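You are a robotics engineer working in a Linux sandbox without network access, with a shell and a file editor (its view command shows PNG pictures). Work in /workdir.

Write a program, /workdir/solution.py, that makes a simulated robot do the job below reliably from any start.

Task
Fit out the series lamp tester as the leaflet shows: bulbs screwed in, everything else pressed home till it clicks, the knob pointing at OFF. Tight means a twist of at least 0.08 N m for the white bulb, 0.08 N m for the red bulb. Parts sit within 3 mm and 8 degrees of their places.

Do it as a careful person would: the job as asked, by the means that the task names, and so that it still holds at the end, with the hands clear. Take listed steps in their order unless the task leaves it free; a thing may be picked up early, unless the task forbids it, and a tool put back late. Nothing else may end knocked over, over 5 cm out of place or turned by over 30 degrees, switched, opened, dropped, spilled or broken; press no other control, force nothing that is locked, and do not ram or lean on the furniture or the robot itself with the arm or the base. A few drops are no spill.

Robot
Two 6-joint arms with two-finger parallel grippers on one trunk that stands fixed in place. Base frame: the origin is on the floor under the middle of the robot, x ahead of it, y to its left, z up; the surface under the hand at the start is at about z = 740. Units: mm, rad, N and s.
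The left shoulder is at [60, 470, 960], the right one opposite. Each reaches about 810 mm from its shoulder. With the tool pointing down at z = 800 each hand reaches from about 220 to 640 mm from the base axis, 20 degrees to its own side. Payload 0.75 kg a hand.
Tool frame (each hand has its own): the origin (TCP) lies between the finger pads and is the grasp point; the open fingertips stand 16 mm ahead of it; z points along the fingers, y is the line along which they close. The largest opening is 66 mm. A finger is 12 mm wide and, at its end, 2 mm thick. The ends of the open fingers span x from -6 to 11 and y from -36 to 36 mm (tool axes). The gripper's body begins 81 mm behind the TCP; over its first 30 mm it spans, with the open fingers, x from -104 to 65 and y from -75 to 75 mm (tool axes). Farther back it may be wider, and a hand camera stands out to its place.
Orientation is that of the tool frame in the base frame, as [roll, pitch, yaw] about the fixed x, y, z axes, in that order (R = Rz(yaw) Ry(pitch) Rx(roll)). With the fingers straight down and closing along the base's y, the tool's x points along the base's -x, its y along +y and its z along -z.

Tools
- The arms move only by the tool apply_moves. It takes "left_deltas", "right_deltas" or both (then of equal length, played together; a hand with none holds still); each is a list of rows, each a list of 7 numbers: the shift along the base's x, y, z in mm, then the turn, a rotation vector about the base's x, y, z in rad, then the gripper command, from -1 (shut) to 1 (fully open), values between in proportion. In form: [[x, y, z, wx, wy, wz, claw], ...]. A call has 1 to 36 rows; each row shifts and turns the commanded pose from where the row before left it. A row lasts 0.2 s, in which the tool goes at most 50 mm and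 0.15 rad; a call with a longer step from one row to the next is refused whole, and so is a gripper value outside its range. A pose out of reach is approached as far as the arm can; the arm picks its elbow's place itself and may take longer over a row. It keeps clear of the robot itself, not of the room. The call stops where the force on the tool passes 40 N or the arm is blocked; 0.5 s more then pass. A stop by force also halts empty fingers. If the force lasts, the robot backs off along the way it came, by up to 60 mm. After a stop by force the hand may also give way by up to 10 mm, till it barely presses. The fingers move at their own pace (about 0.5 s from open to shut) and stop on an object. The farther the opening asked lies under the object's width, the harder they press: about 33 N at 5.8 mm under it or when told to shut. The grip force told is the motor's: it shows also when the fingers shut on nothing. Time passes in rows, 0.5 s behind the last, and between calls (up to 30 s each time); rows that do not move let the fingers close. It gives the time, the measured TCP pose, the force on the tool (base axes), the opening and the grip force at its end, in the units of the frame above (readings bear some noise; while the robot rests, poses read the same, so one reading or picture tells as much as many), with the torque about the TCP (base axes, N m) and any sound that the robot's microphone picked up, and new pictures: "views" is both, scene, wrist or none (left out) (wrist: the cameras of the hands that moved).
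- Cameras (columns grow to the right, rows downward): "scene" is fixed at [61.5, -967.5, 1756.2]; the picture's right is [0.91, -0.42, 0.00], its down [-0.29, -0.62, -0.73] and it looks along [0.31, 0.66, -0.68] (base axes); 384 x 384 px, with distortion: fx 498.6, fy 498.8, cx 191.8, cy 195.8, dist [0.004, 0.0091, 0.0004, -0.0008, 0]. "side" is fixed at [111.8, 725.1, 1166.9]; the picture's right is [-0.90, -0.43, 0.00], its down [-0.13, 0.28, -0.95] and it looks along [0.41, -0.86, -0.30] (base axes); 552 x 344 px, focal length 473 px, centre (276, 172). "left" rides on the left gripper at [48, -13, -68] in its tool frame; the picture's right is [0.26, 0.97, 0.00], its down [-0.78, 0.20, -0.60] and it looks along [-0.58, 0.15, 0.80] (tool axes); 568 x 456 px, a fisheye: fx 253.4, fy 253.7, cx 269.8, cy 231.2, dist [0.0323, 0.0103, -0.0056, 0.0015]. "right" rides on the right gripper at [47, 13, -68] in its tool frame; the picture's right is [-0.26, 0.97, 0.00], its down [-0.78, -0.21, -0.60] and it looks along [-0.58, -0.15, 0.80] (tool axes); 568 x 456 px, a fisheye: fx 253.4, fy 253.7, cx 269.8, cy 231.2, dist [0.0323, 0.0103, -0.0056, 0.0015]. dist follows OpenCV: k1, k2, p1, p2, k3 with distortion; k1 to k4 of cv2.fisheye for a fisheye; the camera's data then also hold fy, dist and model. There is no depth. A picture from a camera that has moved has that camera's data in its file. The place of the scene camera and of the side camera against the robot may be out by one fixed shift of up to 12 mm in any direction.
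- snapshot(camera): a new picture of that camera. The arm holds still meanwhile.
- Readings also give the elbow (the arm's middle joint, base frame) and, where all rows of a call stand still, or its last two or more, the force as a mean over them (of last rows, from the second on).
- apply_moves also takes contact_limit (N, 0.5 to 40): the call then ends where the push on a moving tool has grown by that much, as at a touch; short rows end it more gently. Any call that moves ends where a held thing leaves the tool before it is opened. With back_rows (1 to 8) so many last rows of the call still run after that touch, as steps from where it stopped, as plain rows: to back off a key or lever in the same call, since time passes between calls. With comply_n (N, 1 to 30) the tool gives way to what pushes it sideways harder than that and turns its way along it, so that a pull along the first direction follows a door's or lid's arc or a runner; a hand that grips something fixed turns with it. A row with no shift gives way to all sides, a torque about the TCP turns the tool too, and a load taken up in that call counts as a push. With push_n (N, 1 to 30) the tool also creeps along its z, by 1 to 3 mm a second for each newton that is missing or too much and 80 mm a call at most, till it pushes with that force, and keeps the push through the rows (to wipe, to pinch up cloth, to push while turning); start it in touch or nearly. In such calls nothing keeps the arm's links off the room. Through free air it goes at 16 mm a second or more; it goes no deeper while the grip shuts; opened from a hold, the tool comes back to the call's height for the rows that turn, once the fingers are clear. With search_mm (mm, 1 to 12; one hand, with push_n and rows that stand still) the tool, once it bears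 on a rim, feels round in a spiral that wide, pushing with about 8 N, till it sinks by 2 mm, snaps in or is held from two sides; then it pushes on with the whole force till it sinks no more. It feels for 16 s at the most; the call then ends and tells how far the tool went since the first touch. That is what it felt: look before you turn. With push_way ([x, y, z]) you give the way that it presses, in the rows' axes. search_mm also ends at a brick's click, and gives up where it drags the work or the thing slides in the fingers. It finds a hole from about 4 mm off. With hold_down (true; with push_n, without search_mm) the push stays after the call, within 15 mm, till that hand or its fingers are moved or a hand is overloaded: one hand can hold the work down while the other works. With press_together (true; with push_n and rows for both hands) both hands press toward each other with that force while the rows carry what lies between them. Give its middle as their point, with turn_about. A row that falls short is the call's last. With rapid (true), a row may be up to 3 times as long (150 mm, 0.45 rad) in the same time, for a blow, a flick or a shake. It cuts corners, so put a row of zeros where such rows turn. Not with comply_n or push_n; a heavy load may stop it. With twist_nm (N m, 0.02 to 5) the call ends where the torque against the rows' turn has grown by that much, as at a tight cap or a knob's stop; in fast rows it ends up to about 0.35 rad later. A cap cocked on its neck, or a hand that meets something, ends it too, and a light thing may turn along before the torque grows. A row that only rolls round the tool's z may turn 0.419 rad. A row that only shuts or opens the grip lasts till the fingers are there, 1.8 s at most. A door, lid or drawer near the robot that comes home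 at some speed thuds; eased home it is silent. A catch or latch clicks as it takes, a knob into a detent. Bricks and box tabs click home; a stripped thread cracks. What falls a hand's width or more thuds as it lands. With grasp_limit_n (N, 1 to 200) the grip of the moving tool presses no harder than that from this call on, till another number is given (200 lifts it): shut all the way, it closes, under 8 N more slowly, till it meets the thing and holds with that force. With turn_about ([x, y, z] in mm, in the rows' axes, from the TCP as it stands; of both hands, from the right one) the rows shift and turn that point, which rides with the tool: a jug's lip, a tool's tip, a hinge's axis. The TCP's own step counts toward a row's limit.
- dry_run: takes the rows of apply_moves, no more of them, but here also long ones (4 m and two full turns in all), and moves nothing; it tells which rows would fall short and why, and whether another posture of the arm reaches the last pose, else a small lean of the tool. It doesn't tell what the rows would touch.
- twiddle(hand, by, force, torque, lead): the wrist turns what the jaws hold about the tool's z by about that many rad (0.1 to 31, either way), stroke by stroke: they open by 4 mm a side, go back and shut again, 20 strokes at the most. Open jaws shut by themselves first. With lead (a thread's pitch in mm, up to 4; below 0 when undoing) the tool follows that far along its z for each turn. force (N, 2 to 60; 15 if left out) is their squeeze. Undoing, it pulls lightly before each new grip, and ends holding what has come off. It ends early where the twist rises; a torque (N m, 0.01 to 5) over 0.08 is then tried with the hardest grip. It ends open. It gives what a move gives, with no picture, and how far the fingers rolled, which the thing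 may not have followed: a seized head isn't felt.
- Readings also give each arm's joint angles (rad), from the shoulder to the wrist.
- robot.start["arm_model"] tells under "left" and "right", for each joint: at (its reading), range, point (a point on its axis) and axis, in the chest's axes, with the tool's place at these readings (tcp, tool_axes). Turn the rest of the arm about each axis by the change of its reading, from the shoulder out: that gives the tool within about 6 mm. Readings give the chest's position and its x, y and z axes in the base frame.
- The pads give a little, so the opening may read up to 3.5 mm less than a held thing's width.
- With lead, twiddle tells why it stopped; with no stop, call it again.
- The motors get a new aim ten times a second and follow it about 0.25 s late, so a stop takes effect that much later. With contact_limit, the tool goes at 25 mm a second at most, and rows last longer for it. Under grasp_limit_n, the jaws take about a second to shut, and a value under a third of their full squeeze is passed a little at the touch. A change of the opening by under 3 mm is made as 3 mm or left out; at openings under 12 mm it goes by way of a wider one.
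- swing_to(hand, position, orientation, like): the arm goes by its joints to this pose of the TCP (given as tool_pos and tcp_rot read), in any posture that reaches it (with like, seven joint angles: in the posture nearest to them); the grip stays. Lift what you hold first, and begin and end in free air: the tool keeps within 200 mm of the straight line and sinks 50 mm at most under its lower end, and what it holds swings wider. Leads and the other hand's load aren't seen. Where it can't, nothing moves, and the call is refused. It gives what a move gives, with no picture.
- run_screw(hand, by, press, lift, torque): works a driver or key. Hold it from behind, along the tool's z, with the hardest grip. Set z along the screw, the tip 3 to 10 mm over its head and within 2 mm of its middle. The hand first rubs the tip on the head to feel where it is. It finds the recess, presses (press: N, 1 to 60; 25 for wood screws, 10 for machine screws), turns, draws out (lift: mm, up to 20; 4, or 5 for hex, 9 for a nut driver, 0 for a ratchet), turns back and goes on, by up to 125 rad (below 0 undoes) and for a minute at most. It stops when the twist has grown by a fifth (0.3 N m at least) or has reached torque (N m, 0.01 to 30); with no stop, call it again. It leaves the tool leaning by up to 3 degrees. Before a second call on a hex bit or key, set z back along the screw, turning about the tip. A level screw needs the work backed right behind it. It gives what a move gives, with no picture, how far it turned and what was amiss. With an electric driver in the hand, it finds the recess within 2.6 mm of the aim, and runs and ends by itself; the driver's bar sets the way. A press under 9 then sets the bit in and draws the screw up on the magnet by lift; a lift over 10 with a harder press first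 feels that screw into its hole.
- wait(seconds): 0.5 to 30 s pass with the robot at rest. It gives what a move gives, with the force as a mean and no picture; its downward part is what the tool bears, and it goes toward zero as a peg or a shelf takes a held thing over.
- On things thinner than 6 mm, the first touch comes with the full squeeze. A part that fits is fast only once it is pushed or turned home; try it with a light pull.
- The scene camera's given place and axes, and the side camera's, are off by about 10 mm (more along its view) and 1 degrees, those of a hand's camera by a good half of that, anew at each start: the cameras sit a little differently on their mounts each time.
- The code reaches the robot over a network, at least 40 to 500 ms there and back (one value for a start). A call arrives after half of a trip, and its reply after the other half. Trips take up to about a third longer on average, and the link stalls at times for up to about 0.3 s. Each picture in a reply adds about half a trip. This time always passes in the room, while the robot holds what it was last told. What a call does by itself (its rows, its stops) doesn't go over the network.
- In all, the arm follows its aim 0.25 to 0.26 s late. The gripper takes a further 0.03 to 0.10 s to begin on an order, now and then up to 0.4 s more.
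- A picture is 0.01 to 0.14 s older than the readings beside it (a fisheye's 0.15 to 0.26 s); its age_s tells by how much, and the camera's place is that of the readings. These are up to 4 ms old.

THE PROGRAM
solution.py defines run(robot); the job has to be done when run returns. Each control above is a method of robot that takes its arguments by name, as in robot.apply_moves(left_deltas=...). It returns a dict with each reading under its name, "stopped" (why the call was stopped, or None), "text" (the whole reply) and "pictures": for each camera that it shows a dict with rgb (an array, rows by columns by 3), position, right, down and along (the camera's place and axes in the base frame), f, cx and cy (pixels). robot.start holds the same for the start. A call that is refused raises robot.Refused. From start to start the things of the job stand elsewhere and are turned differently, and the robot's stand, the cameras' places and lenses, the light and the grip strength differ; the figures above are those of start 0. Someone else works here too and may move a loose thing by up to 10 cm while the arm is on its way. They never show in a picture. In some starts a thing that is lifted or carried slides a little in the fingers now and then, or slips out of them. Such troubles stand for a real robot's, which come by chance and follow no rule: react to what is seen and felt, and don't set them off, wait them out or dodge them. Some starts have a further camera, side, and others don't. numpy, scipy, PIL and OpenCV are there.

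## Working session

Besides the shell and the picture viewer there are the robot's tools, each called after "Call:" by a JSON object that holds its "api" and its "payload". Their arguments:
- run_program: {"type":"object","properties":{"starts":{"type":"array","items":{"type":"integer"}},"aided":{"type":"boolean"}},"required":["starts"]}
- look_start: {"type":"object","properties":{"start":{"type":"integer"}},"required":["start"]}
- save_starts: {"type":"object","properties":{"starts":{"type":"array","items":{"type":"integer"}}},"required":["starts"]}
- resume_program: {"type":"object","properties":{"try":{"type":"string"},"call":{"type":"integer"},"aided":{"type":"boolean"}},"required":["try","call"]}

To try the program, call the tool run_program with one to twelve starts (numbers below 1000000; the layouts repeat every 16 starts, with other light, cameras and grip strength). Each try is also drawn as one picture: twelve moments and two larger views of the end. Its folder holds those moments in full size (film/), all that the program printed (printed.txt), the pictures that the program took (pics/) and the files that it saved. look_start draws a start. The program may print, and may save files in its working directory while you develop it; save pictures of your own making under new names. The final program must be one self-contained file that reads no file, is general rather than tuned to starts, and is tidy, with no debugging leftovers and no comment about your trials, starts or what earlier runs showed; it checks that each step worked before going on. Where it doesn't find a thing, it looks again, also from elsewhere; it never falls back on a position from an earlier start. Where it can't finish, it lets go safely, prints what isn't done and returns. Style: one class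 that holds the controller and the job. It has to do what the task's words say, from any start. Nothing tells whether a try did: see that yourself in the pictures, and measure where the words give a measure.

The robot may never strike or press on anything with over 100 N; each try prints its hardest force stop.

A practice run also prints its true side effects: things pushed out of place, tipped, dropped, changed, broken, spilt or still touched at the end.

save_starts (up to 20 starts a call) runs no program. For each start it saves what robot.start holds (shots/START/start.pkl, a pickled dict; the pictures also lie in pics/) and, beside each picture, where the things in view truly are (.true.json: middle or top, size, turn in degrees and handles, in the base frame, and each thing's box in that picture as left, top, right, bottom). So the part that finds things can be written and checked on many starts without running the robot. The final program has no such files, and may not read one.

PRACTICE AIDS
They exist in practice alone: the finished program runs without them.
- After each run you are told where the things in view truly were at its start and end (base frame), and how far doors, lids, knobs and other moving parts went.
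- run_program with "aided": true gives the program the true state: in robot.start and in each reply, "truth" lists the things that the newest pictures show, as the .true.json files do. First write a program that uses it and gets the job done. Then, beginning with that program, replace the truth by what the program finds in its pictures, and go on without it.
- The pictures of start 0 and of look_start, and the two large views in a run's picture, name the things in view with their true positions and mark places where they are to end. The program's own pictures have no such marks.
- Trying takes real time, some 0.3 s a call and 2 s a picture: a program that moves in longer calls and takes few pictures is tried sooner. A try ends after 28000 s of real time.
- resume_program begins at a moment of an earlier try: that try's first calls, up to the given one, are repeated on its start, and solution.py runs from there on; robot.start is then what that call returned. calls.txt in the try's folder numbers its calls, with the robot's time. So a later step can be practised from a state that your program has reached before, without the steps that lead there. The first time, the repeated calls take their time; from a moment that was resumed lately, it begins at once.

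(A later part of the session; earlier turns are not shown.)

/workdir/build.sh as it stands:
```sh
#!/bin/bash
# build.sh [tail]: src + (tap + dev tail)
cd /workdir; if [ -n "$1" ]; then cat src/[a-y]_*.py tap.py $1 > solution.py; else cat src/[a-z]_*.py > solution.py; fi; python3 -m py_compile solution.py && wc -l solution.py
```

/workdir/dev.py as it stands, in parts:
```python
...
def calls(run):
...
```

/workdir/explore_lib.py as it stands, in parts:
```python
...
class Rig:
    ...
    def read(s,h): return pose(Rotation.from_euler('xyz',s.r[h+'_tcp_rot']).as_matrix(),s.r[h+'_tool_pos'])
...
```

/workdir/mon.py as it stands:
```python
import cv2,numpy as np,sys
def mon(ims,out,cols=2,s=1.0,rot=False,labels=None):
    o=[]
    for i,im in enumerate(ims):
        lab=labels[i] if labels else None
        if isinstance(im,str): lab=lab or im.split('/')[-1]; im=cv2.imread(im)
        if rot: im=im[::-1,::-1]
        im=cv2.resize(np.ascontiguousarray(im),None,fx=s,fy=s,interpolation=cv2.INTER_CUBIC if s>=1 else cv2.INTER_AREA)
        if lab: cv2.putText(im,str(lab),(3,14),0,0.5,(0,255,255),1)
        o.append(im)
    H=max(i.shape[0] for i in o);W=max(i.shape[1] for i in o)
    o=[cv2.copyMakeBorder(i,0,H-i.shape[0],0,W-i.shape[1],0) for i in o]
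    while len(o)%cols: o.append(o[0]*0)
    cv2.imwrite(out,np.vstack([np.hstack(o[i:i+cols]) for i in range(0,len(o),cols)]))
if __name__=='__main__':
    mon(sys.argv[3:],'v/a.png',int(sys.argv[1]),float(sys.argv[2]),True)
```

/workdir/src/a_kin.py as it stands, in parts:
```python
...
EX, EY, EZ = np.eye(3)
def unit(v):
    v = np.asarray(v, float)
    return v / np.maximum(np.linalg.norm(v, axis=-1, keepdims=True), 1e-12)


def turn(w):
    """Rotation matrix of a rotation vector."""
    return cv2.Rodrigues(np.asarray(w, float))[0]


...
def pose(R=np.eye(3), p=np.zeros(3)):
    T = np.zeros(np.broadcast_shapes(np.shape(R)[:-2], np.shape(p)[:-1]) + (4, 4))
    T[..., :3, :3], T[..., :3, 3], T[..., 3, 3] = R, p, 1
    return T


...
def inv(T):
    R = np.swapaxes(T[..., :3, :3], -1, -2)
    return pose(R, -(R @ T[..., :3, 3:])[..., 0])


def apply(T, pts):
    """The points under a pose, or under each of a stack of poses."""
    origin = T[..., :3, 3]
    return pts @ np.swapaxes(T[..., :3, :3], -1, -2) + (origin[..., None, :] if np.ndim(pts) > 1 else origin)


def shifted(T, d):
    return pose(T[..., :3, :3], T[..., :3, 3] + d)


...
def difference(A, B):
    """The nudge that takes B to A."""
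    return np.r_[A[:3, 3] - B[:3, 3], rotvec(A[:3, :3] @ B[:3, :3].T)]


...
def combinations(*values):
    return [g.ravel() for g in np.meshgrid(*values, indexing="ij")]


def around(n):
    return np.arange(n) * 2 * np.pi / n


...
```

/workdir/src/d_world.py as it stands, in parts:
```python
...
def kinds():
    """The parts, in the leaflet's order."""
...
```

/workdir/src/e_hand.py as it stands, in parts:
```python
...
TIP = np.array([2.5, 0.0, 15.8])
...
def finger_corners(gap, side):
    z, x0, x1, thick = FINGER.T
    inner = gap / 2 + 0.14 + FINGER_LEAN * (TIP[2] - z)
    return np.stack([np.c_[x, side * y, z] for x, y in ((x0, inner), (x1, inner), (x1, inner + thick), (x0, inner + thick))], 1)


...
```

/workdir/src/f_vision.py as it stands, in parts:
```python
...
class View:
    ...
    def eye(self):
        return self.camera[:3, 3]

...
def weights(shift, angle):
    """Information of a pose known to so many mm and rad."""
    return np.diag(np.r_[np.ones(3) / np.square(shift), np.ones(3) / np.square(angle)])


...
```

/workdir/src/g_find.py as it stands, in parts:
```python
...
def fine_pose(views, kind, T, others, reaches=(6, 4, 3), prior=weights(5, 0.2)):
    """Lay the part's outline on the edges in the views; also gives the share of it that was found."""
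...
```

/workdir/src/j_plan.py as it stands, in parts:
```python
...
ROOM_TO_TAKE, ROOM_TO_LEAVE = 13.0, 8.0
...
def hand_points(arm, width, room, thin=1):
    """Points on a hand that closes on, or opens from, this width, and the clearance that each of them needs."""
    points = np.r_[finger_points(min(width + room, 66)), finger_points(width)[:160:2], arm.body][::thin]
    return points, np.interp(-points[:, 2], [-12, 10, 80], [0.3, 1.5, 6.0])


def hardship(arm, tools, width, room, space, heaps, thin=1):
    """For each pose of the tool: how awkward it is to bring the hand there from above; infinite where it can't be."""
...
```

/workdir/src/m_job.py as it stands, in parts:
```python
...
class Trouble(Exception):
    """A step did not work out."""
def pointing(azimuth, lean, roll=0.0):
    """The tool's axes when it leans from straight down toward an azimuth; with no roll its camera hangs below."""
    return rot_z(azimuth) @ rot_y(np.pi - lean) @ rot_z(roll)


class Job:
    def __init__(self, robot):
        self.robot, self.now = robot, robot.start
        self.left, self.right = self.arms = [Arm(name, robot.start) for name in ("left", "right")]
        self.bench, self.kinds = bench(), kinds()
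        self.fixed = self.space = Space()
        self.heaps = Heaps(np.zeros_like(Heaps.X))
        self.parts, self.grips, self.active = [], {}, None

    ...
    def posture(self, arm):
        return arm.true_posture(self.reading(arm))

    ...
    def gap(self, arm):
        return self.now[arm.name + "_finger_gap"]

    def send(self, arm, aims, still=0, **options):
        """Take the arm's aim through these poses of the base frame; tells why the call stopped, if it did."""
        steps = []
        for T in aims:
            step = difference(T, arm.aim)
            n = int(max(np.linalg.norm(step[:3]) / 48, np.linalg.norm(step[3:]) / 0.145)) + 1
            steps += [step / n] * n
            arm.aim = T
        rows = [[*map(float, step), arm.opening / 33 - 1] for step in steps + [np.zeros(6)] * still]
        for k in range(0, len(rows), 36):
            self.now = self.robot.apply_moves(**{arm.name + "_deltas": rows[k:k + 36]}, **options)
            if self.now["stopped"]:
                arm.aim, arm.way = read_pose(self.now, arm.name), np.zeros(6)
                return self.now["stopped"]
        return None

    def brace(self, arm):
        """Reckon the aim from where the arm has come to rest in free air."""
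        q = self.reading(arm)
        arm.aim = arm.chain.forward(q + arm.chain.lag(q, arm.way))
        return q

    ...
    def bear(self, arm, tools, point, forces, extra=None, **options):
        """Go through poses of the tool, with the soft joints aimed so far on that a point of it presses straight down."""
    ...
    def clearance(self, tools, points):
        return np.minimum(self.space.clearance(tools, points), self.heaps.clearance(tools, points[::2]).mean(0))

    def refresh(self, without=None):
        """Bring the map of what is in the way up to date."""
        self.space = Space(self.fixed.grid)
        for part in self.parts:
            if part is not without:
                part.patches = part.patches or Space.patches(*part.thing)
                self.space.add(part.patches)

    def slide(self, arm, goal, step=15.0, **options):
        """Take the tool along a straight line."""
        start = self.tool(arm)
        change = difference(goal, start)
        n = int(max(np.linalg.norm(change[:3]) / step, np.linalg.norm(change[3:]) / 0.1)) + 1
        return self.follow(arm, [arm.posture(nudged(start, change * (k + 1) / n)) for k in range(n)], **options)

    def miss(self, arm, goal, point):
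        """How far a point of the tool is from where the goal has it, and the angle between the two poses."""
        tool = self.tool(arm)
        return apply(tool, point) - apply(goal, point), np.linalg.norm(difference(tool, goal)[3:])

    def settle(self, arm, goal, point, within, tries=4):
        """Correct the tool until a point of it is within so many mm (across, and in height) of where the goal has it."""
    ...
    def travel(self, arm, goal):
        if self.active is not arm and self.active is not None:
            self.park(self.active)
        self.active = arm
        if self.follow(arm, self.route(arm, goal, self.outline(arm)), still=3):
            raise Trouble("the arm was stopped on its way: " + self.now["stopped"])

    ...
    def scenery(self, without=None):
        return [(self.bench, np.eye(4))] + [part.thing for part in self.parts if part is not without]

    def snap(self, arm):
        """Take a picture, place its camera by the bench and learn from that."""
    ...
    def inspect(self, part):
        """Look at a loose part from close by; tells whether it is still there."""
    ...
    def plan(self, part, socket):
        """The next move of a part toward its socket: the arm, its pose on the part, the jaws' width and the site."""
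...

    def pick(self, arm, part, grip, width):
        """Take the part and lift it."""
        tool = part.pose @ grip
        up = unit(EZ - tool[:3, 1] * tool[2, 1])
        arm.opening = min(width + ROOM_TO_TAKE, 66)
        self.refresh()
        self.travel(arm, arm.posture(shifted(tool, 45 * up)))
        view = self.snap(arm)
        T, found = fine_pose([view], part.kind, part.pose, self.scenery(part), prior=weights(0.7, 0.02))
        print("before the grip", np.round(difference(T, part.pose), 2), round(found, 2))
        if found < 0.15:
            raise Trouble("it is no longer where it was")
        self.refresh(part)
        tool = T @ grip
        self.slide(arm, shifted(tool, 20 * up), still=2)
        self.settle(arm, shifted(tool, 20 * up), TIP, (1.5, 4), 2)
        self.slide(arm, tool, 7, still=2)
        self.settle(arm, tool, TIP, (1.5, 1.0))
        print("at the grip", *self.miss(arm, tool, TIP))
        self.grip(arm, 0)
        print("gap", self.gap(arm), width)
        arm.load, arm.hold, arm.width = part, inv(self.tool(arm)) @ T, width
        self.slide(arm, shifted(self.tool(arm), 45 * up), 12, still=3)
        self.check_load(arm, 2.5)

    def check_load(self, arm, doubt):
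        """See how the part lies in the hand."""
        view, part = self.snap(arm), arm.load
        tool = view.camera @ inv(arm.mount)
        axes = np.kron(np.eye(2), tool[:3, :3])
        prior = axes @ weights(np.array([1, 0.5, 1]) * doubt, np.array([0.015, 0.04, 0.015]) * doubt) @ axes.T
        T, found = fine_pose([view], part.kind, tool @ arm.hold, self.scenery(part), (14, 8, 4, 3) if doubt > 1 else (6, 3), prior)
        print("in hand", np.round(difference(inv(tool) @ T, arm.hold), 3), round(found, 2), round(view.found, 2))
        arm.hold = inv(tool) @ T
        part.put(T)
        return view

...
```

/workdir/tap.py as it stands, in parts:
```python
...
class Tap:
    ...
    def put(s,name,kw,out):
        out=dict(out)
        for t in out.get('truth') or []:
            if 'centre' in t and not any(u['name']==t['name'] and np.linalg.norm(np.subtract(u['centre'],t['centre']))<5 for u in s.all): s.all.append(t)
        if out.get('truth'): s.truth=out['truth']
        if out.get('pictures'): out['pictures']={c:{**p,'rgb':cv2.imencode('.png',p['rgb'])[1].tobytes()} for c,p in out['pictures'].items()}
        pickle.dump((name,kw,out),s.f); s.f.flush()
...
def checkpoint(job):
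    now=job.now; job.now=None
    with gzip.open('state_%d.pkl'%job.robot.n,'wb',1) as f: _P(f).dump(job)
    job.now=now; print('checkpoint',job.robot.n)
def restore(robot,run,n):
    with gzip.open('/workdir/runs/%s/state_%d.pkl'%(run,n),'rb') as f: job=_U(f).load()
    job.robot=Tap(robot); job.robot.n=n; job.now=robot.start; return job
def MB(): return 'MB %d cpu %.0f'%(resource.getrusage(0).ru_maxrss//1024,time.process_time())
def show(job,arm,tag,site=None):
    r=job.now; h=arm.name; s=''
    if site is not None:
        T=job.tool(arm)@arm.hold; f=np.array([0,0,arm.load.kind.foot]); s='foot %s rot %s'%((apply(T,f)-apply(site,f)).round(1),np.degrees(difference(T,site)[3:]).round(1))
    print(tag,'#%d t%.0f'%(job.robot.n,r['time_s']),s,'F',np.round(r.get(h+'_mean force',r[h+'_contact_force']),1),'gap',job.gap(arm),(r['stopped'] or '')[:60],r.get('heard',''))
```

```bash
cd /workdir; sed -n 1,150p src/f_vision.py
```

```text
# ---------------------------------------------------------------- seeing

def tones(rgb):
    """Hue as two log ratios, and log brightness."""
    v = np.log(np.maximum(rgb, 0) + 12.0)
    return np.stack([v[..., 0] - v[..., 1], v[..., 2] - v[..., 1], v.mean(-1)], -1)


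def mismatch(tone, paint):
    """The squared distance of tones from a paint, in units of its spread."""
    p, light = PAINTS[paint], tone[..., 2]
    warmer = WARMER_IN_SHADE[paint] * np.maximum(4.1 - light, 0)
    a, b = tone[..., 0] - p[..., 0] - warmer, tone[..., 1] - p[..., 1] + warmer
    c, s = np.cos(p[..., 2]), np.sin(p[..., 2])
    hue = (((a * c + b * s) / p[..., 3]) ** 2 + ((b * c - a * s) / p[..., 4]) ** 2) / np.maximum(5.0 - light, 1) ** 2
    return hue + (np.maximum(p[..., 5] - light, 0) / 0.12) ** 2 + (np.maximum(light - p[..., 6], 0) / 0.1) ** 2


def likeness(tone, paint, slack=1.0):
    """How well tones suit a paint, from 0 to 1."""
    return 1 / (1 + (mismatch(tone, paint) / (12 * slack ** 2)) ** 2)


def density(tone, paint):
    p = PAINTS[paint]
    return 0.16 / (1 + mismatch(tone, paint) / 6) ** 4 / (p[..., 3] * p[..., 4] * (p[..., 6] - p[..., 5] + 0.3))


def sample(image, uv):
    flat = uv.reshape(-1, 2).astype(np.float32)
    n, depth = len(flat), image.shape[2:]
    grid = np.resize(flat, (n // 1024 + 1, 1024, 2))
    return cv2.remap(image, grid, None, cv2.INTER_LINEAR).reshape(-1, *depth)[:n].reshape(uv.shape[:-1] + depth)


class View:
    """One picture of a hand's camera, with the camera's pose."""

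    def __init__(self, rgb, lens, camera, fingers, gain):
        self.raw, self.lens, self.camera, self.fingers = rgb, lens, camera, fingers
        self.hidden = (cv2.dilate(fingers, np.ones((7, 7), np.uint8)) > 0) | lens.rim
        self.balance(gain)

    def balance(self, gain):
        self.image = np.uint16(cv2.GaussianBlur(self.raw * np.float32(64 * np.asarray(gain)), (0, 0), 0.6))

    @property
    def eye(self):
        return self.camera[:3, 3]

    def project(self, P):
        return self.lens.project((P - self.eye) @ self.camera[:3, :3])

    def rays(self, uv):
        return self.lens.rays(uv) @ self.camera[:3, :3].T

    def sees(self, uv):
        u, v = np.round(uv[..., 0]).astype(int), np.round(uv[..., 1]).astype(int)
        ok = (u >= 0) & (u < self.lens.width) & (v >= 0) & (v < self.lens.height)
        ok[ok] = ~self.hidden[v[ok], u[ok]]
        return ok

    def colours(self, uv):
        return sample(self.image, uv) / np.float32(64)

    def cast(self, things, uv):
        """Depth, thing, piece and paint behind each pixel; `things` lists (solid, pose)."""
        rays = self.rays(uv)
        depth, (thing, piece, paint) = np.full(len(uv), np.inf), np.full((3, len(uv)), -1)
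        for k, (solid, T) in enumerate(things):
            d, i, p = solid.cast((self.eye - T[:3, 3]) @ T[:3, :3], rays @ T[:3, :3])
            first = d < depth
            depth[first], thing[first], piece[first], paint[first] = d[first], k, i[first], p[first]
        return depth, thing, piece, paint

    def normals(self, P, ways):
        uv = self.project(P)
        return uv, unit(self.project(P + 0.01 * ways) - uv)[:, ::-1] * [1, -1]

    def edges(self, things, reach, spacing=3.0, slack=1.0):
        """Find the outline of the first of `things` near where it should be; the others may hide it."""
        solid, T = things[0]
        P, ways, owner = solid.outline((self.eye - T[:3, 3]) @ T[:3, :3], spacing / self.lens.f[0])
        P = apply(T, P)
        uv, normal = self.normals(P, ways @ T[:3, :3].T)
        ok = self.sees(uv)
        P, uv, normal, owner = P[ok], uv[ok], normal[ok], owner[ok]
        _, thing, piece, paint = self.cast(things, np.r_[uv - 0.7 * normal, uv + 0.7 * normal])
        own, paint = ((thing == 0) & (piece == np.tile(owner, 2))).reshape(2, -1), paint.reshape(2, -1)
        ok = own.any(0) & ((paint[0] != paint[1]) | (thing.reshape(2, -1) != 0).any(0))
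        flip = ~own[0]
        normal[flip], paint[:, flip] = -normal[flip], paint[::-1, flip]
        return Edges(self, P[ok], uv[ok], normal[ok], paint[0, ok], paint[1, ok], reach, slack)


class Edges:
    """Model points and, across each, the places in the picture that look like its edge."""

    def __init__(self, view, P, uv, normal, inner, outer, reach, slack):
        self.P, self.uv, self.normal, self.inner, self.outer, self.view = P, uv, normal, inner, outer, view
        t = np.arange(-reach - 3, reach + 4)
        line = uv[:, None] + t[:, None] * normal[:, None]
        along = normal[:, None, ::-1] * [0.6, -0.6]
        c = (view.colours(line + along) + view.colours(line - along)) / 2
        slope = np.linalg.norm(c[:, 2:] - c[:, :-2], axis=-1)[:, 1:-1]
        before, here, after = slope[:, :-2], slope[:, 1:-1], slope[:, 2:]
        a, b = c[:, 1:-5], c[:, 5:-1]
        step = np.linalg.norm(b - a, axis=-1) / (np.linalg.norm(a + b, axis=-1) / 2 + 30)
        seen = view.sees(line)
        i, j = np.nonzero((here >= before) & (here > after) & (step > 0.06) & seen[:, 1:-5] & seen[:, 5:-1])
        a, b = tones(a[i, j]), tones(b[i, j])
        suits = likeness(a, inner[i], slack)
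        beyond = np.where(outer[i] >= 0, likeness(b, outer[i], slack), 0.8)
        beyond *= np.clip(1.3 - likeness(b, inner[i], slack) / (suits + 0.02), 0.1, 1)
        score = np.zeros(here.shape)
        score[i, j] = np.clip(step[i, j] / 0.25, 0, 1) * np.sqrt(suits * beyond)
        shift = (before - after) / np.minimum(2 * (before - 2 * here + after), -1e-6)
        best = np.argsort(-score, 1)[:, :3]
        self.score = np.take_along_axis(score, best, 1)
        self.offset = np.take_along_axis(t[3:-3] + np.clip(shift, -0.5, 0.5), best, 1)

    def jacobian(self, pivot):
        g = np.stack([((self.view.project(self.P + 0.01 * e) - self.uv) * self.normal).sum(1) for e in np.eye(3)], 1) * 100
        return np.c_[g, np.cross(self.P - pivot, g)]


def agreement(offset, score, moved, scale):
    """For each model point: its best edge's weight and offset, were the point moved so."""
    w = score / (1 + ((offset - moved[..., None]) / scale) ** 2) ** 2
    best = w.argmax(-1)[..., None]
    return np.take_along_axis(w, best, -1)[..., 0], np.take_along_axis(np.broadcast_to(offset, w.shape), best, -1)[..., 0]


def align(edge_sets, pivot, prior, pull, scales, start=None):
    """The nudge about `pivot` that lays model edges on seen ones, held toward `pull` by the weights `prior`.

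    Also gives the information from the edges alone and the share of them that was found."""
    J = np.concatenate([e.jacobian(pivot) for e in edge_sets])
    offset, score = (np.concatenate([getattr(e, name) for e in edge_sets]) for name in ("offset", "score"))
    x = np.zeros(6) if start is None else start
    for scale in scales:
        w, target = agreement(offset, score, J @ x, scale)
        w = w / (4 * scale ** 2)
        H = J.T @ (J * w[:, None])
        x = np.linalg.solve(H + prior, J.T @ (w * target) + prior @ pull)
    return x, H, agreement(offset, score, J @ x, 1.5)[0].sum() / (len(J) + 5)
```

```bash
cd /workdir; python3 - <<'E'
s=open('src/m_job.py').read()
a=s.index('    def pick(self')
s=s[:a].rstrip('\n')+'\n'
s=s.replace('''            self.now = self.robot.apply_moves(**{arm.name + "_deltas": rows[k:k + 36]}, **options)
''','''            self.now = self.robot.apply_moves(**{arm.name + "_deltas": rows[k:k + 36]}, **options)
            self.sounds += str(self.now.get("heard", ""))
''')
s=s.replace("self.parts, self.grips, self.active = [], {}, None",'self.parts, self.grips, self.active, self.sounds = [], {}, None, ""')
open('src/m_job.py','w').write(s)
E
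cat > src/n_fit.py <<'E'

    def pick(self, arm, part, grip, width):
        """Take the part and lift it."""
        tool = part.pose @ grip
        up = unit(EZ - tool[:3, 1] * tool[2, 1])
        arm.opening = min(width + ROOM_TO_TAKE, 66)
        self.refresh()
        self.travel(arm, arm.posture(shifted(tool, 45 * up)))
        view = self.snap(arm)
        T, found = fine_pose([view], part.kind, part.pose, self.scenery(part), prior=weights(0.7, 0.02))
        log(self, "before the grip", difference(T, part.pose), found)  #DBG
        if found < 0.15:
            raise Trouble("it is no longer where it was")
        self.refresh(part)
        tool = T @ grip
        self.slide(arm, shifted(tool, 20 * up), still=2)
        self.settle(arm, shifted(tool, 20 * up), TIP, (1.5, 4), 2)
        self.slide(arm, tool, 7, still=2)
        self.settle(arm, tool, TIP, (1.5, 1.5))
        log(self, "at the grip", *self.miss(arm, tool, TIP))  #DBG
        self.grip(arm, 0)
        log(self, "gap", self.gap(arm), width)  #DBG
        arm.load, arm.hold, arm.width = part, inv(self.tool(arm)) @ T, width
        self.slide(arm, shifted(self.tool(arm), 45 * up), 12, still=3)
        self.check_load(arm, 2.5)

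    def check_load(self, arm, doubt):
        """See how the part lies in the hand."""
        view, part = self.snap(arm), arm.load
        tool = view.camera @ inv(arm.mount)
        axes = np.kron(np.eye(2), tool[:3, :3])
        prior = axes @ weights(np.array([1, 0.5, 1]) * doubt, np.array([0.015, 0.04, 0.015]) * doubt) @ axes.T
        T, found = fine_pose([view], part.kind, tool @ arm.hold, self.scenery(part), (14, 8, 4, 3) if doubt > 1 else (6, 3), prior)
        log(self, "in hand", difference(inv(tool) @ T, arm.hold), found, view.found)  #DBG
        arm.hold = inv(tool) @ T
        part.put(T)
        return view

    def target_for(self, arm, site):
        """The site in that of its like turns which is the handiest for the part as it is held."""
        kind = arm.load.kind
        tools = shifted(site, kind.sink / 4 * EZ) @ kind.spins @ inv(arm.hold)
        cost = hardship(arm, tools, arm.width, ROOM_TO_LEAVE, self.space, self.heaps)
        if not np.isfinite(cost.min()):
            raise Trouble("it can't be brought there as it is held")
        return site @ kind.spins[cost.argmin()]

    def carrying(self, arm, site, height):
        """The tool's pose that has the held part so high over a site."""
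        return shifted(site, height * EZ) @ inv(arm.hold)

    def offset(self, arm, site):
        """Where the held part's foot is, from its place at a site."""
        foot = arm.load.kind.foot * EZ
        return apply(self.tool(arm) @ arm.hold, foot) - apply(site, foot)

    def let_go(self, arm):
        """Open the hand and lift it off."""
        tool = self.tool(arm)
        arm.load.put(tool @ arm.hold)
        for room in (24, 16, 11, ROOM_TO_LEAVE):
            if self.space.clearance(tool[None], *hand_points(arm, arm.width, room))[0] > 1.5:
                break
        self.grip(arm, arm.width + room)
        arm.load = None
        self.back_off(arm)

    def back_off(self, arm):
        tool = self.tool(arm)
        self.slide(arm, shifted(tool, 45 * unit(EZ - tool[:3, 1] * tool[2, 1])), 12)
        self.refresh()

    def ease(self, arm, point):
        """Stop pressing, and stay."""
        self.bear(arm, [self.tool(arm)] * 2, point, [3, 0], still=1)

    def wiggle(self, arm, tool, point, reach):
        """Lead a point that bears lightly on something round a spiral, mostly by the wrist."""
        q, nimble = arm.posture(tool), np.array([0.1, 0, 0, 1, 1, 0])[:, None]
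        slopes = (apply(arm.tool(q + 1e-4 * np.eye(6)), point) - apply(tool, point))[:, :2] * 1e4
        sideways = unit(slopes[0])
        t = np.arange(1, 35)[:, None] / 34
        spiral = 1.6 * np.sin(16 * np.pi * t) * sideways + np.cos(16 * np.pi * t) * sideways[::-1] * [1, -1]
        spiral *= reach * (0.4 + 0.6 * t) * (t < 0.95)
        swing = spiral @ np.linalg.solve(slopes.T @ (nimble * slopes) + 30 * np.eye(2), (nimble * slopes).T)
        self.bear(arm, [tool] * len(t), point, [1] * len(t), swing, still=2)

    def insert(self, arm, socket):
        """Feel the held part into the mouth of its socket; gives the socket in the part's turn."""
        kind = arm.load.kind
        site = self.target_for(arm, socket)
        self.travel(arm, arm.posture(self.carrying(arm, site, kind.sink + 25)))
        self.check_load(arm, 1)
        self.slide(arm, self.carrying(arm, site, kind.sink + 6), still=3)
        self.check_load(arm, 1)
        foot = apply(arm.hold, kind.foot * EZ)
        self.settle(arm, self.carrying(arm, site, kind.sink + 4), foot, (1.5, 3), 2)
        self.brace(arm)
        way_in = [self.carrying(arm, site, kind.sink - depth) for depth in (-1, 1, 3)]
        self.bear(arm, way_in, foot, [0.1, 0.1, 1], still=2)
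        log(self, "touch", self.offset(arm, site))  #DBG
        for reach in (4, 5, 6, None):
            off = self.offset(arm, site)
            if off[2] < kind.sink - 2.5 and np.hypot(*off[:2]) < 4:
                return site
            if reach:
                self.wiggle(arm, way_in[-1], foot, reach)
                log(self, "wiggled", self.offset(arm, site))  #DBG
        raise Trouble("it didn't find its socket")

    def push(self, arm, tool, point, forces):
        """Press straight down, harder and harder; tells whether something clicked."""
        self.sounds, force = "", 0
        for wanted in forces:
            felt = self.now[arm.name + "_contact_force"][2] if force else 4
            last, force = force, min(force + max(wanted - felt, 1), wanted + 4)
            stopped = self.bear(arm, [tool] * 2, point, [(last + force) / 2, force], still=3)
            log(self, "push", wanted, force, *self.miss(arm, tool, point))  #DBG
            if "snap" in self.sounds or stopped:
                break
        self.ease(arm, point)
        return "snap" in self.sounds

    def press_home(self, part, socket):
        """Press a part that stands in its socket home with the shut fingertips; tells whether it clicked."""
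        R = pointing(*combinations(around(24), np.radians([0, 10, 20, 30, 38, 46, 54]), around(8)))
        ends = np.concatenate([finger_corners(0, side)[0] for side in (-1, 1)])
        low = np.exp(-2 * (R[:, 2] @ (ends - TIP).T))
        tips = low @ ends / low.sum(1, keepdims=True)
        tools = pose(R, apply(socket, part.kind.top * EZ) - np.einsum("nij,nj->ni", R, tips))
        self.refresh(part)
        costs = np.array([hardship(arm, tools, 0, 0, self.space, self.heaps, 2) + 0.2 * (arm is not self.active) for arm in self.arms])
        a, k = np.unravel_index((costs + 0.6 * R[:, 2, 2]).argmin(), costs.shape)
        if not np.isfinite(costs[a, k]):
            raise Trouble("it can't be pressed")
        arm, tool, tip = self.arms[a], tools[k], tips[k]
        log(self, "press with", arm.name, R[k, :, 2], costs[a, k], arm.posture(tool))  #DBG
        self.refresh()
        arm.opening = 0.0
        self.travel(arm, arm.posture(shifted(tool, 22 * EZ)))
        self.snap(arm)
        self.slide(arm, shifted(tool, 10 * EZ), still=2)
        self.settle(arm, shifted(tool, 10 * EZ), tip, (1.2, 3), 3)
        self.brace(arm)
        self.bear(arm, [shifted(tool, h * EZ) for h in (7, 4, 1)], tip, [0.1, 0.1, 1], still=1)
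        log(self, "tip on", *self.miss(arm, tool, tip))  #DBG
        clicked = self.push(arm, tool, tip, FORCES)
        self.back_off(arm)
        return clicked

    def stroke_for(self, part):
        """The arm, and the poses of its tool along the longest handy stroke round a bulb's axis."""
        lean, roll, azimuth = combinations(np.radians(np.arange(0, 75, 6)), (0, np.pi), -around(60))
        R = pointing(azimuth, lean, roll)
        tools, best = pose(R, part.middle - R @ [TIP[0], 0, 8]), (-np.inf,)
        self.refresh(part)
        for arm in self.arms:
            costs = hardship(arm, tools, 45, 14, self.space, self.heaps, 2).reshape(-1, 60)
            q = arm.posture(tools).reshape(-1, 60, 6)
            costs[np.abs(q - np.roll(q, -1, 1)).max(-1) > 0.4] = np.inf
            for n in range(4, 32):
                runs = (np.arange(60)[:, None] + np.arange(n)) % 60
                worth = np.log(n) - 2.5 * costs[:, runs].max(-1)
                row, first = np.unravel_index(worth.argmax(), worth.shape)
                best = max(best, (worth.max(), arm, tools[60 * row + runs[first]]), key=lambda entry: entry[0])
        if not np.isfinite(best[0]):
            raise Trouble("it can't be turned")
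        return best[1:]
E
cat >> tap.py <<'E'
def log(job,*a):
    r=job.now; h=(job.active or job.right).name
    f=lambda v:'%.2f'%v if isinstance(v,(float,np.floating)) else str(np.round(v,2)) if isinstance(v,np.ndarray) else str(v)
    print('#%d t%.0f'%(job.robot.n,r['time_s']),*map(f,a),'| F',np.round(r.get(h+'_mean force',r[h+'_contact_force']),1),r[h+'_finger_gap'],(r['stopped'] or '')[:70],r.get('heard',''))
E
cat > exp10.py <<'E'
FORCES=(10,14,18,22,26,30,33,36)
def run(robot):
    job=restore(robot,'012_start0',69); job.sounds=''
    for name,k,near in (('lens',0,None),('knob',0,None),('link',1,(38,-335)),('fuse',1,(70,-300)),('green capacitor',0,None),('yellow capacitor',0,None),('red bulb',0,None)):
      try:
        kind=job.kinds[name]; print('==',name); socket=kind.sockets[k]
        part=[p for p in job.parts if p.kind is kind and (near is None or np.linalg.norm(p.middle[:2]-near)<10)][0]; print(job.inspect(part))
        arm,grip,width,site=job.plan(part,socket); print(arm.name,width,grip[:3,2:].T.ravel(),site is None)
        if site is not None: continue
        job.pick(arm,part,grip,width); site=job.insert(arm,socket); foot=apply(arm.hold,kind.foot*EZ)
        off=job.offset(arm,site); tool=shifted(job.carrying(arm,site,0),off*[1,1,0])
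        if 'bulb' in name: checkpoint(job); break
        clicked=job.push(arm,tool,foot,(7,10,14)); log(job,'eased',job.offset(arm,site)); job.let_go(arm); part.put(site)
        if not clicked: print('clicked',job.press_home(part,site))
        job.slide(arm,job.tool(arm),still=3); v=job.snap(arm)
        print([(t['name'],t['centre'],t['yaw'],t['tilt']) for t in job.robot.truth if t['centre'][2]>780 and 'shirt' not in t['name'] and 'leaf' not in t['name']])
      except Trouble as e:
        print('trouble',e)
        if arm.load: break
    print(MB())
E
./build.sh exp10.py
```

```text
1864 solution.py
```

Call:
{"api": "resume_program", "payload": {"try": "012_start0", "call": 69, "aided": true}}

```text
start 0: the program ran to its end; ended at 547 s after 231 calls; force stops 1, the hardest at 42 N; side effects: none; picture: runs/015_start0/film.png
truly, at the start (base frame, mm): white bulb middle [590.0, 219.0, 769.0], turned 25.0 degrees; red bulb middle [674.0, 241.0, 768.0], turned 176.0 degrees; china fuse carrier middle [670.0, -437.0, 757.0], turned -90.0 degrees; china fuse carrier middle [630.0, -365.0, 768.0], turned -90.0 degrees; yellow test capacitor middle [476.0, 186.0, 762.0], turned -76.0 degrees; blue test capacitor middle [415.0, 66.0, 760.0], turned 128.0 degrees; green test capacitor middle [389.0, 131.0, 757.0], turned 4.0 degrees; black shorting link middle [625.0, -310.0, 768.0], turned 12.0 degrees; black shorting link middle [444.0, -431.0, 753.0], turned -1.0 degrees; black shorting link middle [598.0, -407.0, 755.0], turned 175.0 degrees; regulator knob middle [501.0, -359.0, 758.0], turned -144.0 degrees; orange neon lens middle [526.0, -438.0, 748.0], turned 96.0 degrees; series lamp tester middle [560.0, -65.0, 782.0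], turned -90.0 degrees; tester job board middle [560.0, -65.0, 753.0], turned -90.0 degrees
truly, at the end (base frame, mm): white bulb middle [590.0, 219.0, 769.0], turned 25.0 degrees; red bulb middle [674.0, 241.0, 768.0], turned 176.0 degrees; china fuse carrier middle [670.0, -437.0, 757.0], turned -90.0 degrees; china fuse carrier middle [611.0, -180.0, 810.0], turned -90.0 degrees; yellow test capacitor middle [515.0, 60.0, 815.0], turned 69.0 degrees; blue test capacitor middle [414.0, 66.0, 759.0], turned 127.0 degrees; green test capacitor middle [515.0, -45.0, 815.0], turned 99.0 degrees; black shorting link middle [625.0, -310.0, 768.0], turned 12.0 degrees; black shorting link middle [444.0, -432.0, 753.0], turned 0.0 degrees; black shorting link middle [513.0, -110.0, 810.0], turned 89.0 degrees; regulator knob middle [506.0, -183.0, 802.0], turned -88.0 degrees; orange neon lens middle [564.0, -68.0, 801.0], turned -170.0 degrees; yellow duster middle [622.0, 456.0, 764.0], its own corners [[674.0, 423.0, 741.0], [706.0, 523.0, 747.0], [615.0, 536.0, 770.0], [549.0, 311.0, 749.0]], 21% lying open; tester leaflet middle [836.0, 9.0, 873.0], turned -91.0 degrees; series lamp tester middle [560.0, -65.0, 782.0], turned -90.0 degrees; tester job board middle [560.0, -65.0, 753.0], turned -90.0 degrees
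.01 | F [ 1.  -0.2 26. ] 0.0  
#253 t463 push 30 24.80 [3.97 0.75 5.9 ] 0.01 | F [-1.1  1.8 28.7] 0.0  
#254 t464 push 33 28.10 [4.26 1.06 5.69] 0.01 | F [ 0.5  0.2 31.9] 0.0  
#255 t466 push 36 31.80 [4.86 1.79 5.07] 0.01 | F [ 2.  -0.5 36. ] 0.0  
clicked True
[('china fuse carrier', [611.0, -180.0, 810.0], -90.0, 0), ('green test capacitor', [515.0, -45.0, 815.0], 99.0, 0), ('black shorting link', [513.0, -110.0, 810.0], 89.0, 0), ('regulator knob', [505.0, -183.0, 802.0], -88.0, 0), ('orange neon lens', [564.0, -68.0, 801.0], -170.0, 0), ('series lamp tester', [560.0, -65.0, 782.0], -90.0, 0)]
== yellow capacitor
True
left 25 [ 0.18  0.68 -0.71 -2.65 -9.9  22.72] True
#267 t489 before the grip [-0.25  0.04  0.33 -0.    0.   -0.  ] 0.26 | F [0.1 0.2 1.1] 38.1  
#269 t492 at the grip [ 0.27 -0.81 -0.02] 0.01 | F [-1.8  2.1  1.8] 38.1  
#270 t493 gap 23.50 25 | F [-1.7  1.5  2. ] 23.5  
#272 t495 in hand [ 0.05 -1.88 -0.88 -0.01  0.01 -0.01] 0.37 0.45 | F [ 1.9 -2.1 -2.9] 23.5  
#274 t500 in hand [-0.35 -0.21  0.38  0.   -0.01  0.  ] 0.35 0.50 | F [-5.2  2.6  0.3] 23.5  
#276 t502 in hand [ 0.01  0.05 -0.02 -0.    0.   -0.  ] 0.32 0.47 | F [ 0.6 -0.6  1.2] 23.5  
#278 t505 touch [ 0.75 -0.03 12.62] | F [0.3 0.6 3.9] 23.5  
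#279 t513 wiggled [-0.84 -0.16  9.83] | F [-1.4  1.6  4.2] 23.1  
#280 t515 push 7 3 [-0.19 -0.5   5.11] 0.01 | F [-1.4  2.3  8.9] 23.1  
#281 t516 push 10 4 [-0.19 -0.68  4.92] 0.01 | F [-1.7  3.   9.6] 23.1  
#282 t518 push 14 9.00 [ 0.18 -0.84  3.12] 0.01 | F [-2.2  2.2 13.3] 23.5  
#283 t519 eased [-0.85 -1.27  3.14] | F [-1.8  0.3 -1.4] 23.5  
#285 t522 press with left [ 0.34  0.   -0.94] 0.01 [ 0.82  0.91  0.83 -0.28  1.17  0.88] | F [ 0.6  0.5 -1.9] 49.3  
#289 t529 tip on [ 2.76 -0.98  4.98] 0.01 | F [ 2.  -4.3  7.3] 0.0  
#290 t530 push 10 6 [ 2.78 -1.02  4.89] 0.02 | F [-0.3  0.7 10.5] 0.0  
#291 t532 push 14 9.10 [ 2.56 -1.    4.37] 0.01 | F [-2.2  2.8 13.3] 0.0  
#292 t534 push 18 13.50 [2.78 1.56 0.32] 0.01 | F [ 0.9  0.5 15.8] 0.0  snap
clicked True
[('china fuse carrier', [611.0, -180.0, 810.0], -90.0, 0), ('yellow test capacitor', [515.0, 60.0, 815.0], 69.0, 0), ('green test capacitor', [515.0, -45.0, 815.0], 99.0, 0), ('black shorting link', [513.0, -110.0, 810.0], 89.0, 0), ('regulator knob', [506.0, -183.0, 802.0], -88.0, 0), ('orange neon lens', [564.0, -68.0, 801.0], -170.0, 0), ('series lamp tester', [560.0, -65.0, 782.0], -90.0, 0)]
== red bulb
True
left 45 [-0.75 -0.43  0.5   6.33  3.66 -1.33] False
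MB 278 cpu 9
```

```bash
cd /workdir; cat $(ls -dt runs/* | head -1)/printed.txt | cut -c1-260 | grep -v "in hand\|the grip\|gap"
```

```text
== lens
True
right 18 [ 0.35 -0.35 -0.87 -2.71  2.71 14.64] True
#86 t153 touch [ 4.34  0.11 10.35] | F [-1.  -1.1  6.8] 16.7  
#87 t161 wiggled [4.14 0.98 9.99] | F [-0.6  0.1  5.8] 16.7  
#88 t169 wiggled [1.04 0.27 3.74] | F [-2.4 -2.8  1.7] 16.7  
#89 t171 push 7 3 [0.35 0.07 2.84] 0.01 | F [-5.9 -5.   9.1] 16.7  
#90 t172 push 10 4.10 [0.45 0.06 2.75] 0.01 | F [-3.2 -2.  10.3] 16.7  
#91 t174 push 14 6.80 [0.6  0.12 2.53] 0.01 | F [-3.2 -1.  14.4] 16.7  
#92 t175 eased [1.32 0.32 2.99] | F [-0.4  0.   1.4] 16.7  
#94 t178 press with right [ 0.3   0.17 -0.94] 0.01 [ 0.69  0.97  0.82 -0.06  1.    0.19] | F [ 1.8  1.3 -2.4] 41.8  
#101 t186 tip on [0.99 0.06 2.19] 0.00 | F [ 1.3 -0.6  2.5] 0.0  
#102 t188 push 10 6 [ 0.85 -0.03  1.39] 0.01 | F [-1.5 -1.5  9.9] 0.0  
#103 t190 push 14 10.60 [ 1.27 -0.28  0.17] 0.01 | F [ 1.8  0.5 14.7] 0.0  snap
clicked True
[('orange neon lens', [564.0, -68.0, 801.0], -170.0, 0), ('series lamp tester', [560.0, -65.0, 782.0], -90.0, 0)]
== knob
True
right 31 [-0.   -0.   -1.    2.17 -1.25 13.  ] True
#124 t222 touch [ 1.13  2.06 12.14] | F [0.  0.2 3.8] 30.9  
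#125 t230 wiggled [ 0.91  0.16 10.38] | F [ 0.2 -0.6  3.7] 30.9  
#126 t237 wiggled [ 0.47 -0.5   8.19] | F [-0.1 -0.2  0.2] 30.9  
#127 t239 push 7 3 [-0.2  -0.17  0.86] 0.01 | F [-2.4 -1.7  3.7] 30.9  
#128 t240 push 10 8.80 [-0.22  0.09  0.34] 0.01 | F [-1.3 -1.3  9.4] 30.9  
#129 t242 push 14 13.30 [-0.3   0.04 -0.25] 0.01 | F [-0.9 -0.8 14.2] 30.9  
#130 t243 eased [ 0.46 -0.56  0.86] | F [-0.4 -0.4  1.2] 30.9  
#132 t246 press with right [ 0.  0. -1.] 0.00 [0.57 0.75 1.2  0.   1.19 0.57] | F [ 0.8  0.3 -1.9] 54.7  
#136 t251 tip on [0.4  0.8  2.15] 0.00 | F [-0.4 -0.6  1. ] 0.0  
#137 t253 push 10 6 [0.92 0.95 1.32] 0.01 | F [ 1.3  0.8 10.6] 0.0  
#138 t254 push 14 8.90 [0.92 0.95 1.22] 0.01 | F [ 1.5  0.9 12.8] 0.0  
#139 t256 push 18 13.70 [0.59 0.71 0.14] 0.00 | F [ 0.4  0.3 16.2] 0.0  snap
clicked True
[('regulator knob', [505.0, -183.0, 802.0], -88.0, 0), ('orange neon lens', [564.0, -68.0, 801.0], -170.0, 0), ('series lamp tester', [560.0, -65.0, 782.0], -90.0, 0)]
== link
True
right 33 [-1.   0.  -0.  14.  -0.   6.5] True
#163 t294 touch [-0.11 -0.65 13.52] | F [-3.9 -4.9  5.9] 32.0  
#164 t302 wiggled [-1.3  -0.5   7.58] | F [-0.3 -0.8  1.2] 32.0  
#165 t303 push 7 3 [0.77 0.24 4.92] 0.01 | F [-4.5 -6.  10.6] 32.0  
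#166 t305 push 10 4 [0.81 0.22 4.75] 0.01 | F [-3.4 -4.5 10.6] 32.0  
#167 t307 push 14 7.80 [0.8  0.28 4.44] 0.01 | F [-1.7 -2.7 12.6] 32.0  
#168 t308 eased [-0.6  -0.43  4.64] | F [-0.9 -2.1  2. ] 32.0  
#170 t310 press with right [ 0.  0. -1.] 0.00 [0.67 0.95 0.75 0.   1.43 0.67] | F [ 1.5  2.4 -3.7] 56.8  
#174 t319 tip on [-0.63  1.24  1.14] 0.00 | F [1.9 1.2 6.4] 0.0  
#175 t321 push 10 6 [-0.97  0.74  1.04] 0.00 | F [-3.6 -2.3  7.6] 0.0  
#176 t322 push 14 12.80 [-0.43  0.75 -0.27] 0.00 | F [ 0.9  1.3 16.4] 0.0  snap
clicked True
[('black shorting link', [513.0, -110.0, 810.0], 89.0, 0), ('regulator knob', [505.0, -183.0, 802.0], -88.0, 0), ('orange neon lens', [564.0, -68.0, 801.0], -170.0, 0), ('series lamp tester', [560.0, -65.0, 782.0], -90.0, 0)]
== fuse
True
right 22 [ 0.26 -0.   -0.97  0.6   0.   12.41] True
#200 t360 touch [-0.44 -0.05  9.97] | F [1.1 0.3 3.3] 20.7  
#201 t368 wiggled [-0.69 -0.3   6.89] | F [-3.5 -1.9 -0.9] 20.7  
#202 t369 push 7 3 [1.64 0.11 4.52] 0.01 | F [ 0.9  0.8 11.6] 20.7  
#203 t371 push 10 4 [1.54 0.15 4.52] 0.01 | F [0.1 0.4 9.9] 20.7  
#204 t372 push 14 7.70 [1.57 0.06 4.34] 0.01 | F [-2.9 -1.6 11.6] 20.7  
#205 t374 eased [ 0.85 -0.25  4.62] | F [5. 3. 3.] 20.7  
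#207 t376 press with right [ 0.34  0.   -0.94] 0.01 [ 0.54  0.87  0.94 -0.21  1.03  0.62] | F [ 0.8  0.7 -3. ] 45.9  
#211 t380 tip on [1.22 1.25 4.09] 0.01 | F [-5.8 -2.6  3.3] 0.0  
#212 t382 push 10 6 [1.28 2.32 3.86] 0.01 | F [-3.6 -1.7  9.4] 0.0  
#213 t384 push 14 10.50 [1.51 2.96 3.13] 0.01 | F [-2.9 -1.3 14.4] 0.0  
#214 t385 push 18 14.60 [ 1.64  1.81 -0.7 ] 0.01 | F [ 0.2 -0.2 15.4] 0.0  snap
clicked True
[('china fuse carrier', [611.0, -179.0, 810.0], -90.0, 0), ('black shorting link', [513.0, -110.0, 810.0], 89.0, 0), ('regulator knob', [505.0, -183.0, 802.0], -88.0, 0), ('orange neon lens', [564.0, -68.0, 801.0], -170.0, 0), ('series lamp tester', [560.0, -6
== green capacitor
True
left 35 [-0.68  0.18 -0.71  6.49 -1.74  3.18] True
#235 t426 touch [ 1.07  0.56 12.1 ] | F [-4.4  4.4  3.9] 33.3  
#236 t434 wiggled [-0.55 -2.97  9.86] | F [-0.1 -1.   1.9] 33.3  
#237 t435 push 7 3 [ 0.36 -0.16  4.31] 0.00 | F [-5.7  5.7  8. ] 33.3  
#238 t437 push 10 4.60 [ 0.44 -0.21  4.12] 0.00 | F [-4.5  5.7  9.4] 33.3  
#239 t438 push 14 9.00 [ 0.26 -0.02  2.49] 0.01 | F [-4.2  4.6 13.8] 33.3  
#240 t440 eased [-0.7  -3.29  2.56] | F [-2.6  3.7 -0.4] 33.3  
#242 t442 press with left [ 0.31 -0.53 -0.79] 0.03 [ 0.81  0.93  0.89  0.23  0.68 -0.39] | F [ 1.6 -0.1 -2.7] 59.2  
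#247 t453 tip on [2.19 0.46 6.31] 0.01 | F [-3.2  3.8  4.9] 0.0  
#248 t455 push 10 6 [2.49 0.37 6.11] 0.01 | F [-1.9  2.5 11.2] 0.0  
#249 t456 push 14 8.70 [2.85 0.52 6.11] 0.01 | F [-2.7  4.1 14.9] 0.0  
#250 t458 push 18 11.40 [3.18 0.54 6.01] 0.01 | F [-1.4  1.9 17. ] 0.0  
#251 t460 push 22 16.30 [3.33 0.66 5.99] 0.01 | F [-4.2  4.7 20.7] 0.0  
#252 t461 push 26 21.00 [3.74 0.54 5.9 ] 0.01 | F [ 1.  -0.2 26. ] 0.0  
#253 t463 push 30 24.80 [3.97 0.75 5.9 ] 0.01 | F [-1.1  1.8 28.7] 0.0  
#254 t464 push 33 28.10 [4.26 1.06 5.69] 0.01 | F [ 0.5  0.2 31.9] 0.0  
#255 t466 push 36 31.80 [4.86 1.79 5.07] 0.01 | F [ 2.  -0.5 36. ] 0.0  
clicked True
[('china fuse carrier', [611.0, -180.0, 810.0], -90.0, 0), ('green test capacitor', [515.0, -45.0, 815.0], 99.0, 0), ('black shorting link', [513.0, -110.0, 810.0], 89.0, 0), ('regulator knob', [505.0, -183.0, 802.0], -88.0, 0), ('orange neon lens', [564.0, -6
== yellow capacitor
True
left 25 [ 0.18  0.68 -0.71 -2.65 -9.9  22.72] True
#278 t505 touch [ 0.75 -0.03 12.62] | F [0.3 0.6 3.9] 23.5  
#279 t513 wiggled [-0.84 -0.16  9.83] | F [-1.4  1.6  4.2] 23.1  
#280 t515 push 7 3 [-0.19 -0.5   5.11] 0.01 | F [-1.4  2.3  8.9] 23.1  
#281 t516 push 10 4 [-0.19 -0.68  4.92] 0.01 | F [-1.7  3.   9.6] 23.1  
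#282 t518 push 14 9.00 [ 0.18 -0.84  3.12] 0.01 | F [-2.2  2.2 13.3] 23.5  
#283 t519 eased [-0.85 -1.27  3.14] | F [-1.8  0.3 -1.4] 23.5  
#285 t522 press with left [ 0.34  0.   -0.94] 0.01 [ 0.82  0.91  0.83 -0.28  1.17  0.88] | F [ 0.6  0.5 -1.9] 49.3  
#289 t529 tip on [ 2.76 -0.98  4.98] 0.01 | F [ 2.  -4.3  7.3] 0.0  
#290 t530 push 10 6 [ 2.78 -1.02  4.89] 0.02 | F [-0.3  0.7 10.5] 0.0  
#291 t532 push 14 9.10 [ 2.56 -1.    4.37] 0.01 | F [-2.2  2.8 13.3] 0.0  
#292 t534 push 18 13.50 [2.78 1.56 0.32] 0.01 | F [ 0.9  0.5 15.8] 0.0  snap
clicked True
[('china fuse carrier', [611.0, -180.0, 810.0], -90.0, 0), ('yellow test capacitor', [515.0, 60.0, 815.0], 69.0, 0), ('green test capacitor', [515.0, -45.0, 815.0], 99.0, 0), ('black shorting link', [513.0, -110.0, 810.0], 89.0, 0), ('regulator knob', [506.0, 
== red bulb
True
left 45 [-0.75 -0.43  0.5   6.33  3.66 -1.33] False
MB 278 cpu 9
```

```bash
cd /workdir; python3 - <<'E'
from dev import *
C=[c for c in calls('015_start0') if c[0]!='note']
for i,(n,kw,o) in enumerate(C):
    if 253<=i+69<=259: print(i+69,n,o['left_tool_pos'],o['left_contact_force'],o.get('heard'),o['stopped'],np.round(kw.get('left_deltas',[[0]]),2)[:3,:3].tolist())
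    if i+69 in(241,242,243,244,245,246) and o.get('pictures'): print([(t['name'],t['centre'],t['yaw'],t['tilt']) for t in o['truth'] if 'green' in t['name']]); im=o['pictures']['left']['rgb']
cv2.imwrite('v/a.png',cv2.resize(im[...,::-1],None,fx=1.6,fy=1.6,interpolation=cv2.INTER_CUBIC))
E
```

```text
Traceback (most recent call last):
  File "<stdin>", line 1, in <module>
  File "/workdir/dev.py", line 2, in <module>
    for f in sorted(glob.glob('/workdir/src/[a-z]_*.py')): exec(compile(open(f).read(),f,'exec'))
                                                                ~~~~~~~^^^^^^^^^^^^^^^^^^^^^^^^^
  File "/workdir/src/n_fit.py", line 2
    def pick(self, arm, part, grip, width):
IndentationError: unexpected indent
```

View /workdir/v/a.png

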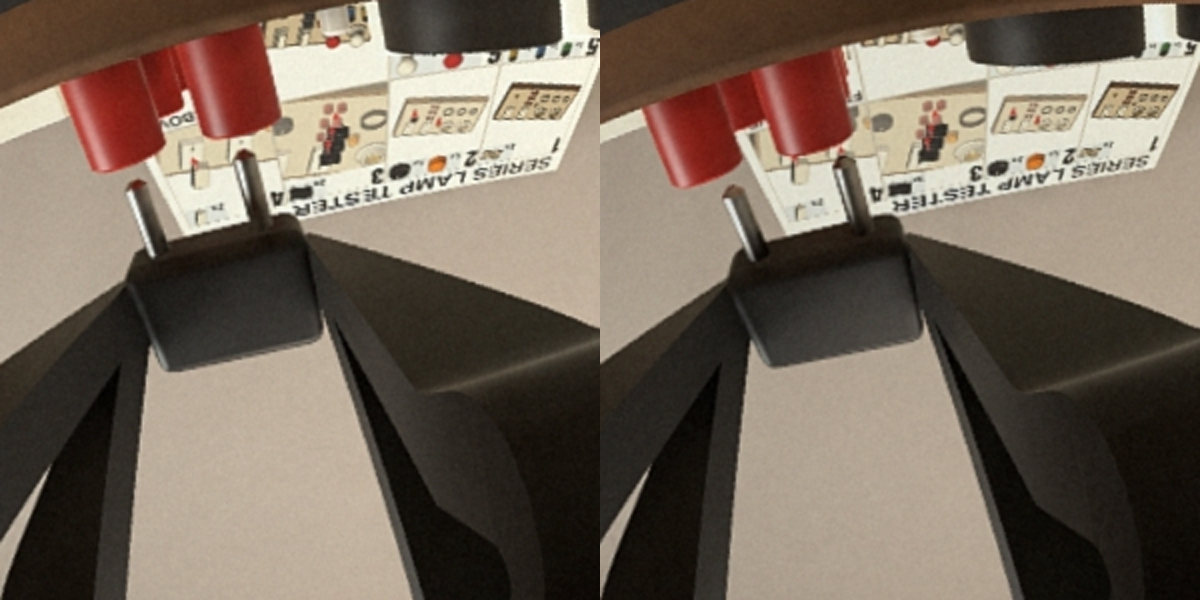

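```bash
cd /workdir; python3 - <<'E'
s=open('dev.py').read()
s=s.replace("for f in sorted(glob.glob('/workdir/src/[a-z]_*.py')): exec(compile(open(f).read(),f,'exec'))","open('/tmp/src_all.py','w').write(''.join(open(f).read() for f in sorted(glob.glob('/workdir/src/[a-z]_*.py')))+open('/workdir/tap.py').read()); exec(compile(open('/tmp/src_all.py').read(),'/tmp/src_all.py','exec'))")
open('dev.py','w').write(s)
E
python3 - <<'E'
from dev import *
C=[c for c in calls('015_start0') if c[0]!='note']
for i,(n,kw,o) in enumerate(C):
    if 253<=i+69<=259 and n!='snapshot': print(i+69,n,o['left_tool_pos'],o['left_contact_force'],o.get('heard'),o['stopped'],np.round(kw.get('left_deltas',[[0]]),2)[:3,:3].tolist())
    if i+69 in(241,242,243,244,245,246) and o.get('pictures'): print([(t['name'],t['centre'],t['yaw'],t['tilt']) for t in o['truth'] if 'green' in t['name']]); im=o['pictures']['left']['rgb']
cv2.imwrite('v/a.png',cv2.resize(im[...,::-1],None,fx=1.6,fy=1.6,interpolation=cv2.INTER_CUBIC))
E
```

```text
[('green test capacitor', [515.0, -46.0, 819.0], 100.0, 4)]
253 apply_moves [518.6, -37.2, 858.7] [-1.9, 1.6, 29.7] None None [[-1.43, 1.63, -5.16], [-1.46, 1.66, -5.13], [0.0, 0.0, 0.0]]
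254 apply_moves [518.9, -36.9, 858.5] [1.3, 0.0, 32.3] None None [[-1.29, 1.46, -4.43], [-1.31, 1.49, -4.41], [0.0, 0.0, 0.0]]
255 apply_moves [519.5, -36.2, 857.9] [0.5, -0.1, 34.9] None None [[-1.5, 1.69, -4.92], [-1.53, 1.72, -4.9], [0.0, 0.0, 0.0]]
256 apply_moves [517.9, -34.7, 855.1] [2.2, -2.0, 0.2] snap stopped in row 2 (left hand): the force on the tool passed its limit at 42 N (the readings are from after the stop); the commanded pose is now the measured one [[12.62, -10.88, 42.05], [12.62, -10.88, 42.05], [2.55, -2.85, 18.57]]
257 apply_moves [516.7, -33.9, 895.2] [0.1, -0.2, -3.2] None None [[1.51, -0.96, 23.75], [-0.32, 0.44, 11.21], [-0.32, 0.44, 11.21]]
258 apply_moves [517.0, -33.7, 896.0] [-0.1, -0.6, -2.4] None None [[0.0, 0.0, 0.0], [0.0, 0.0, 0.0], [0.0, 0.0, 0.0]]
```

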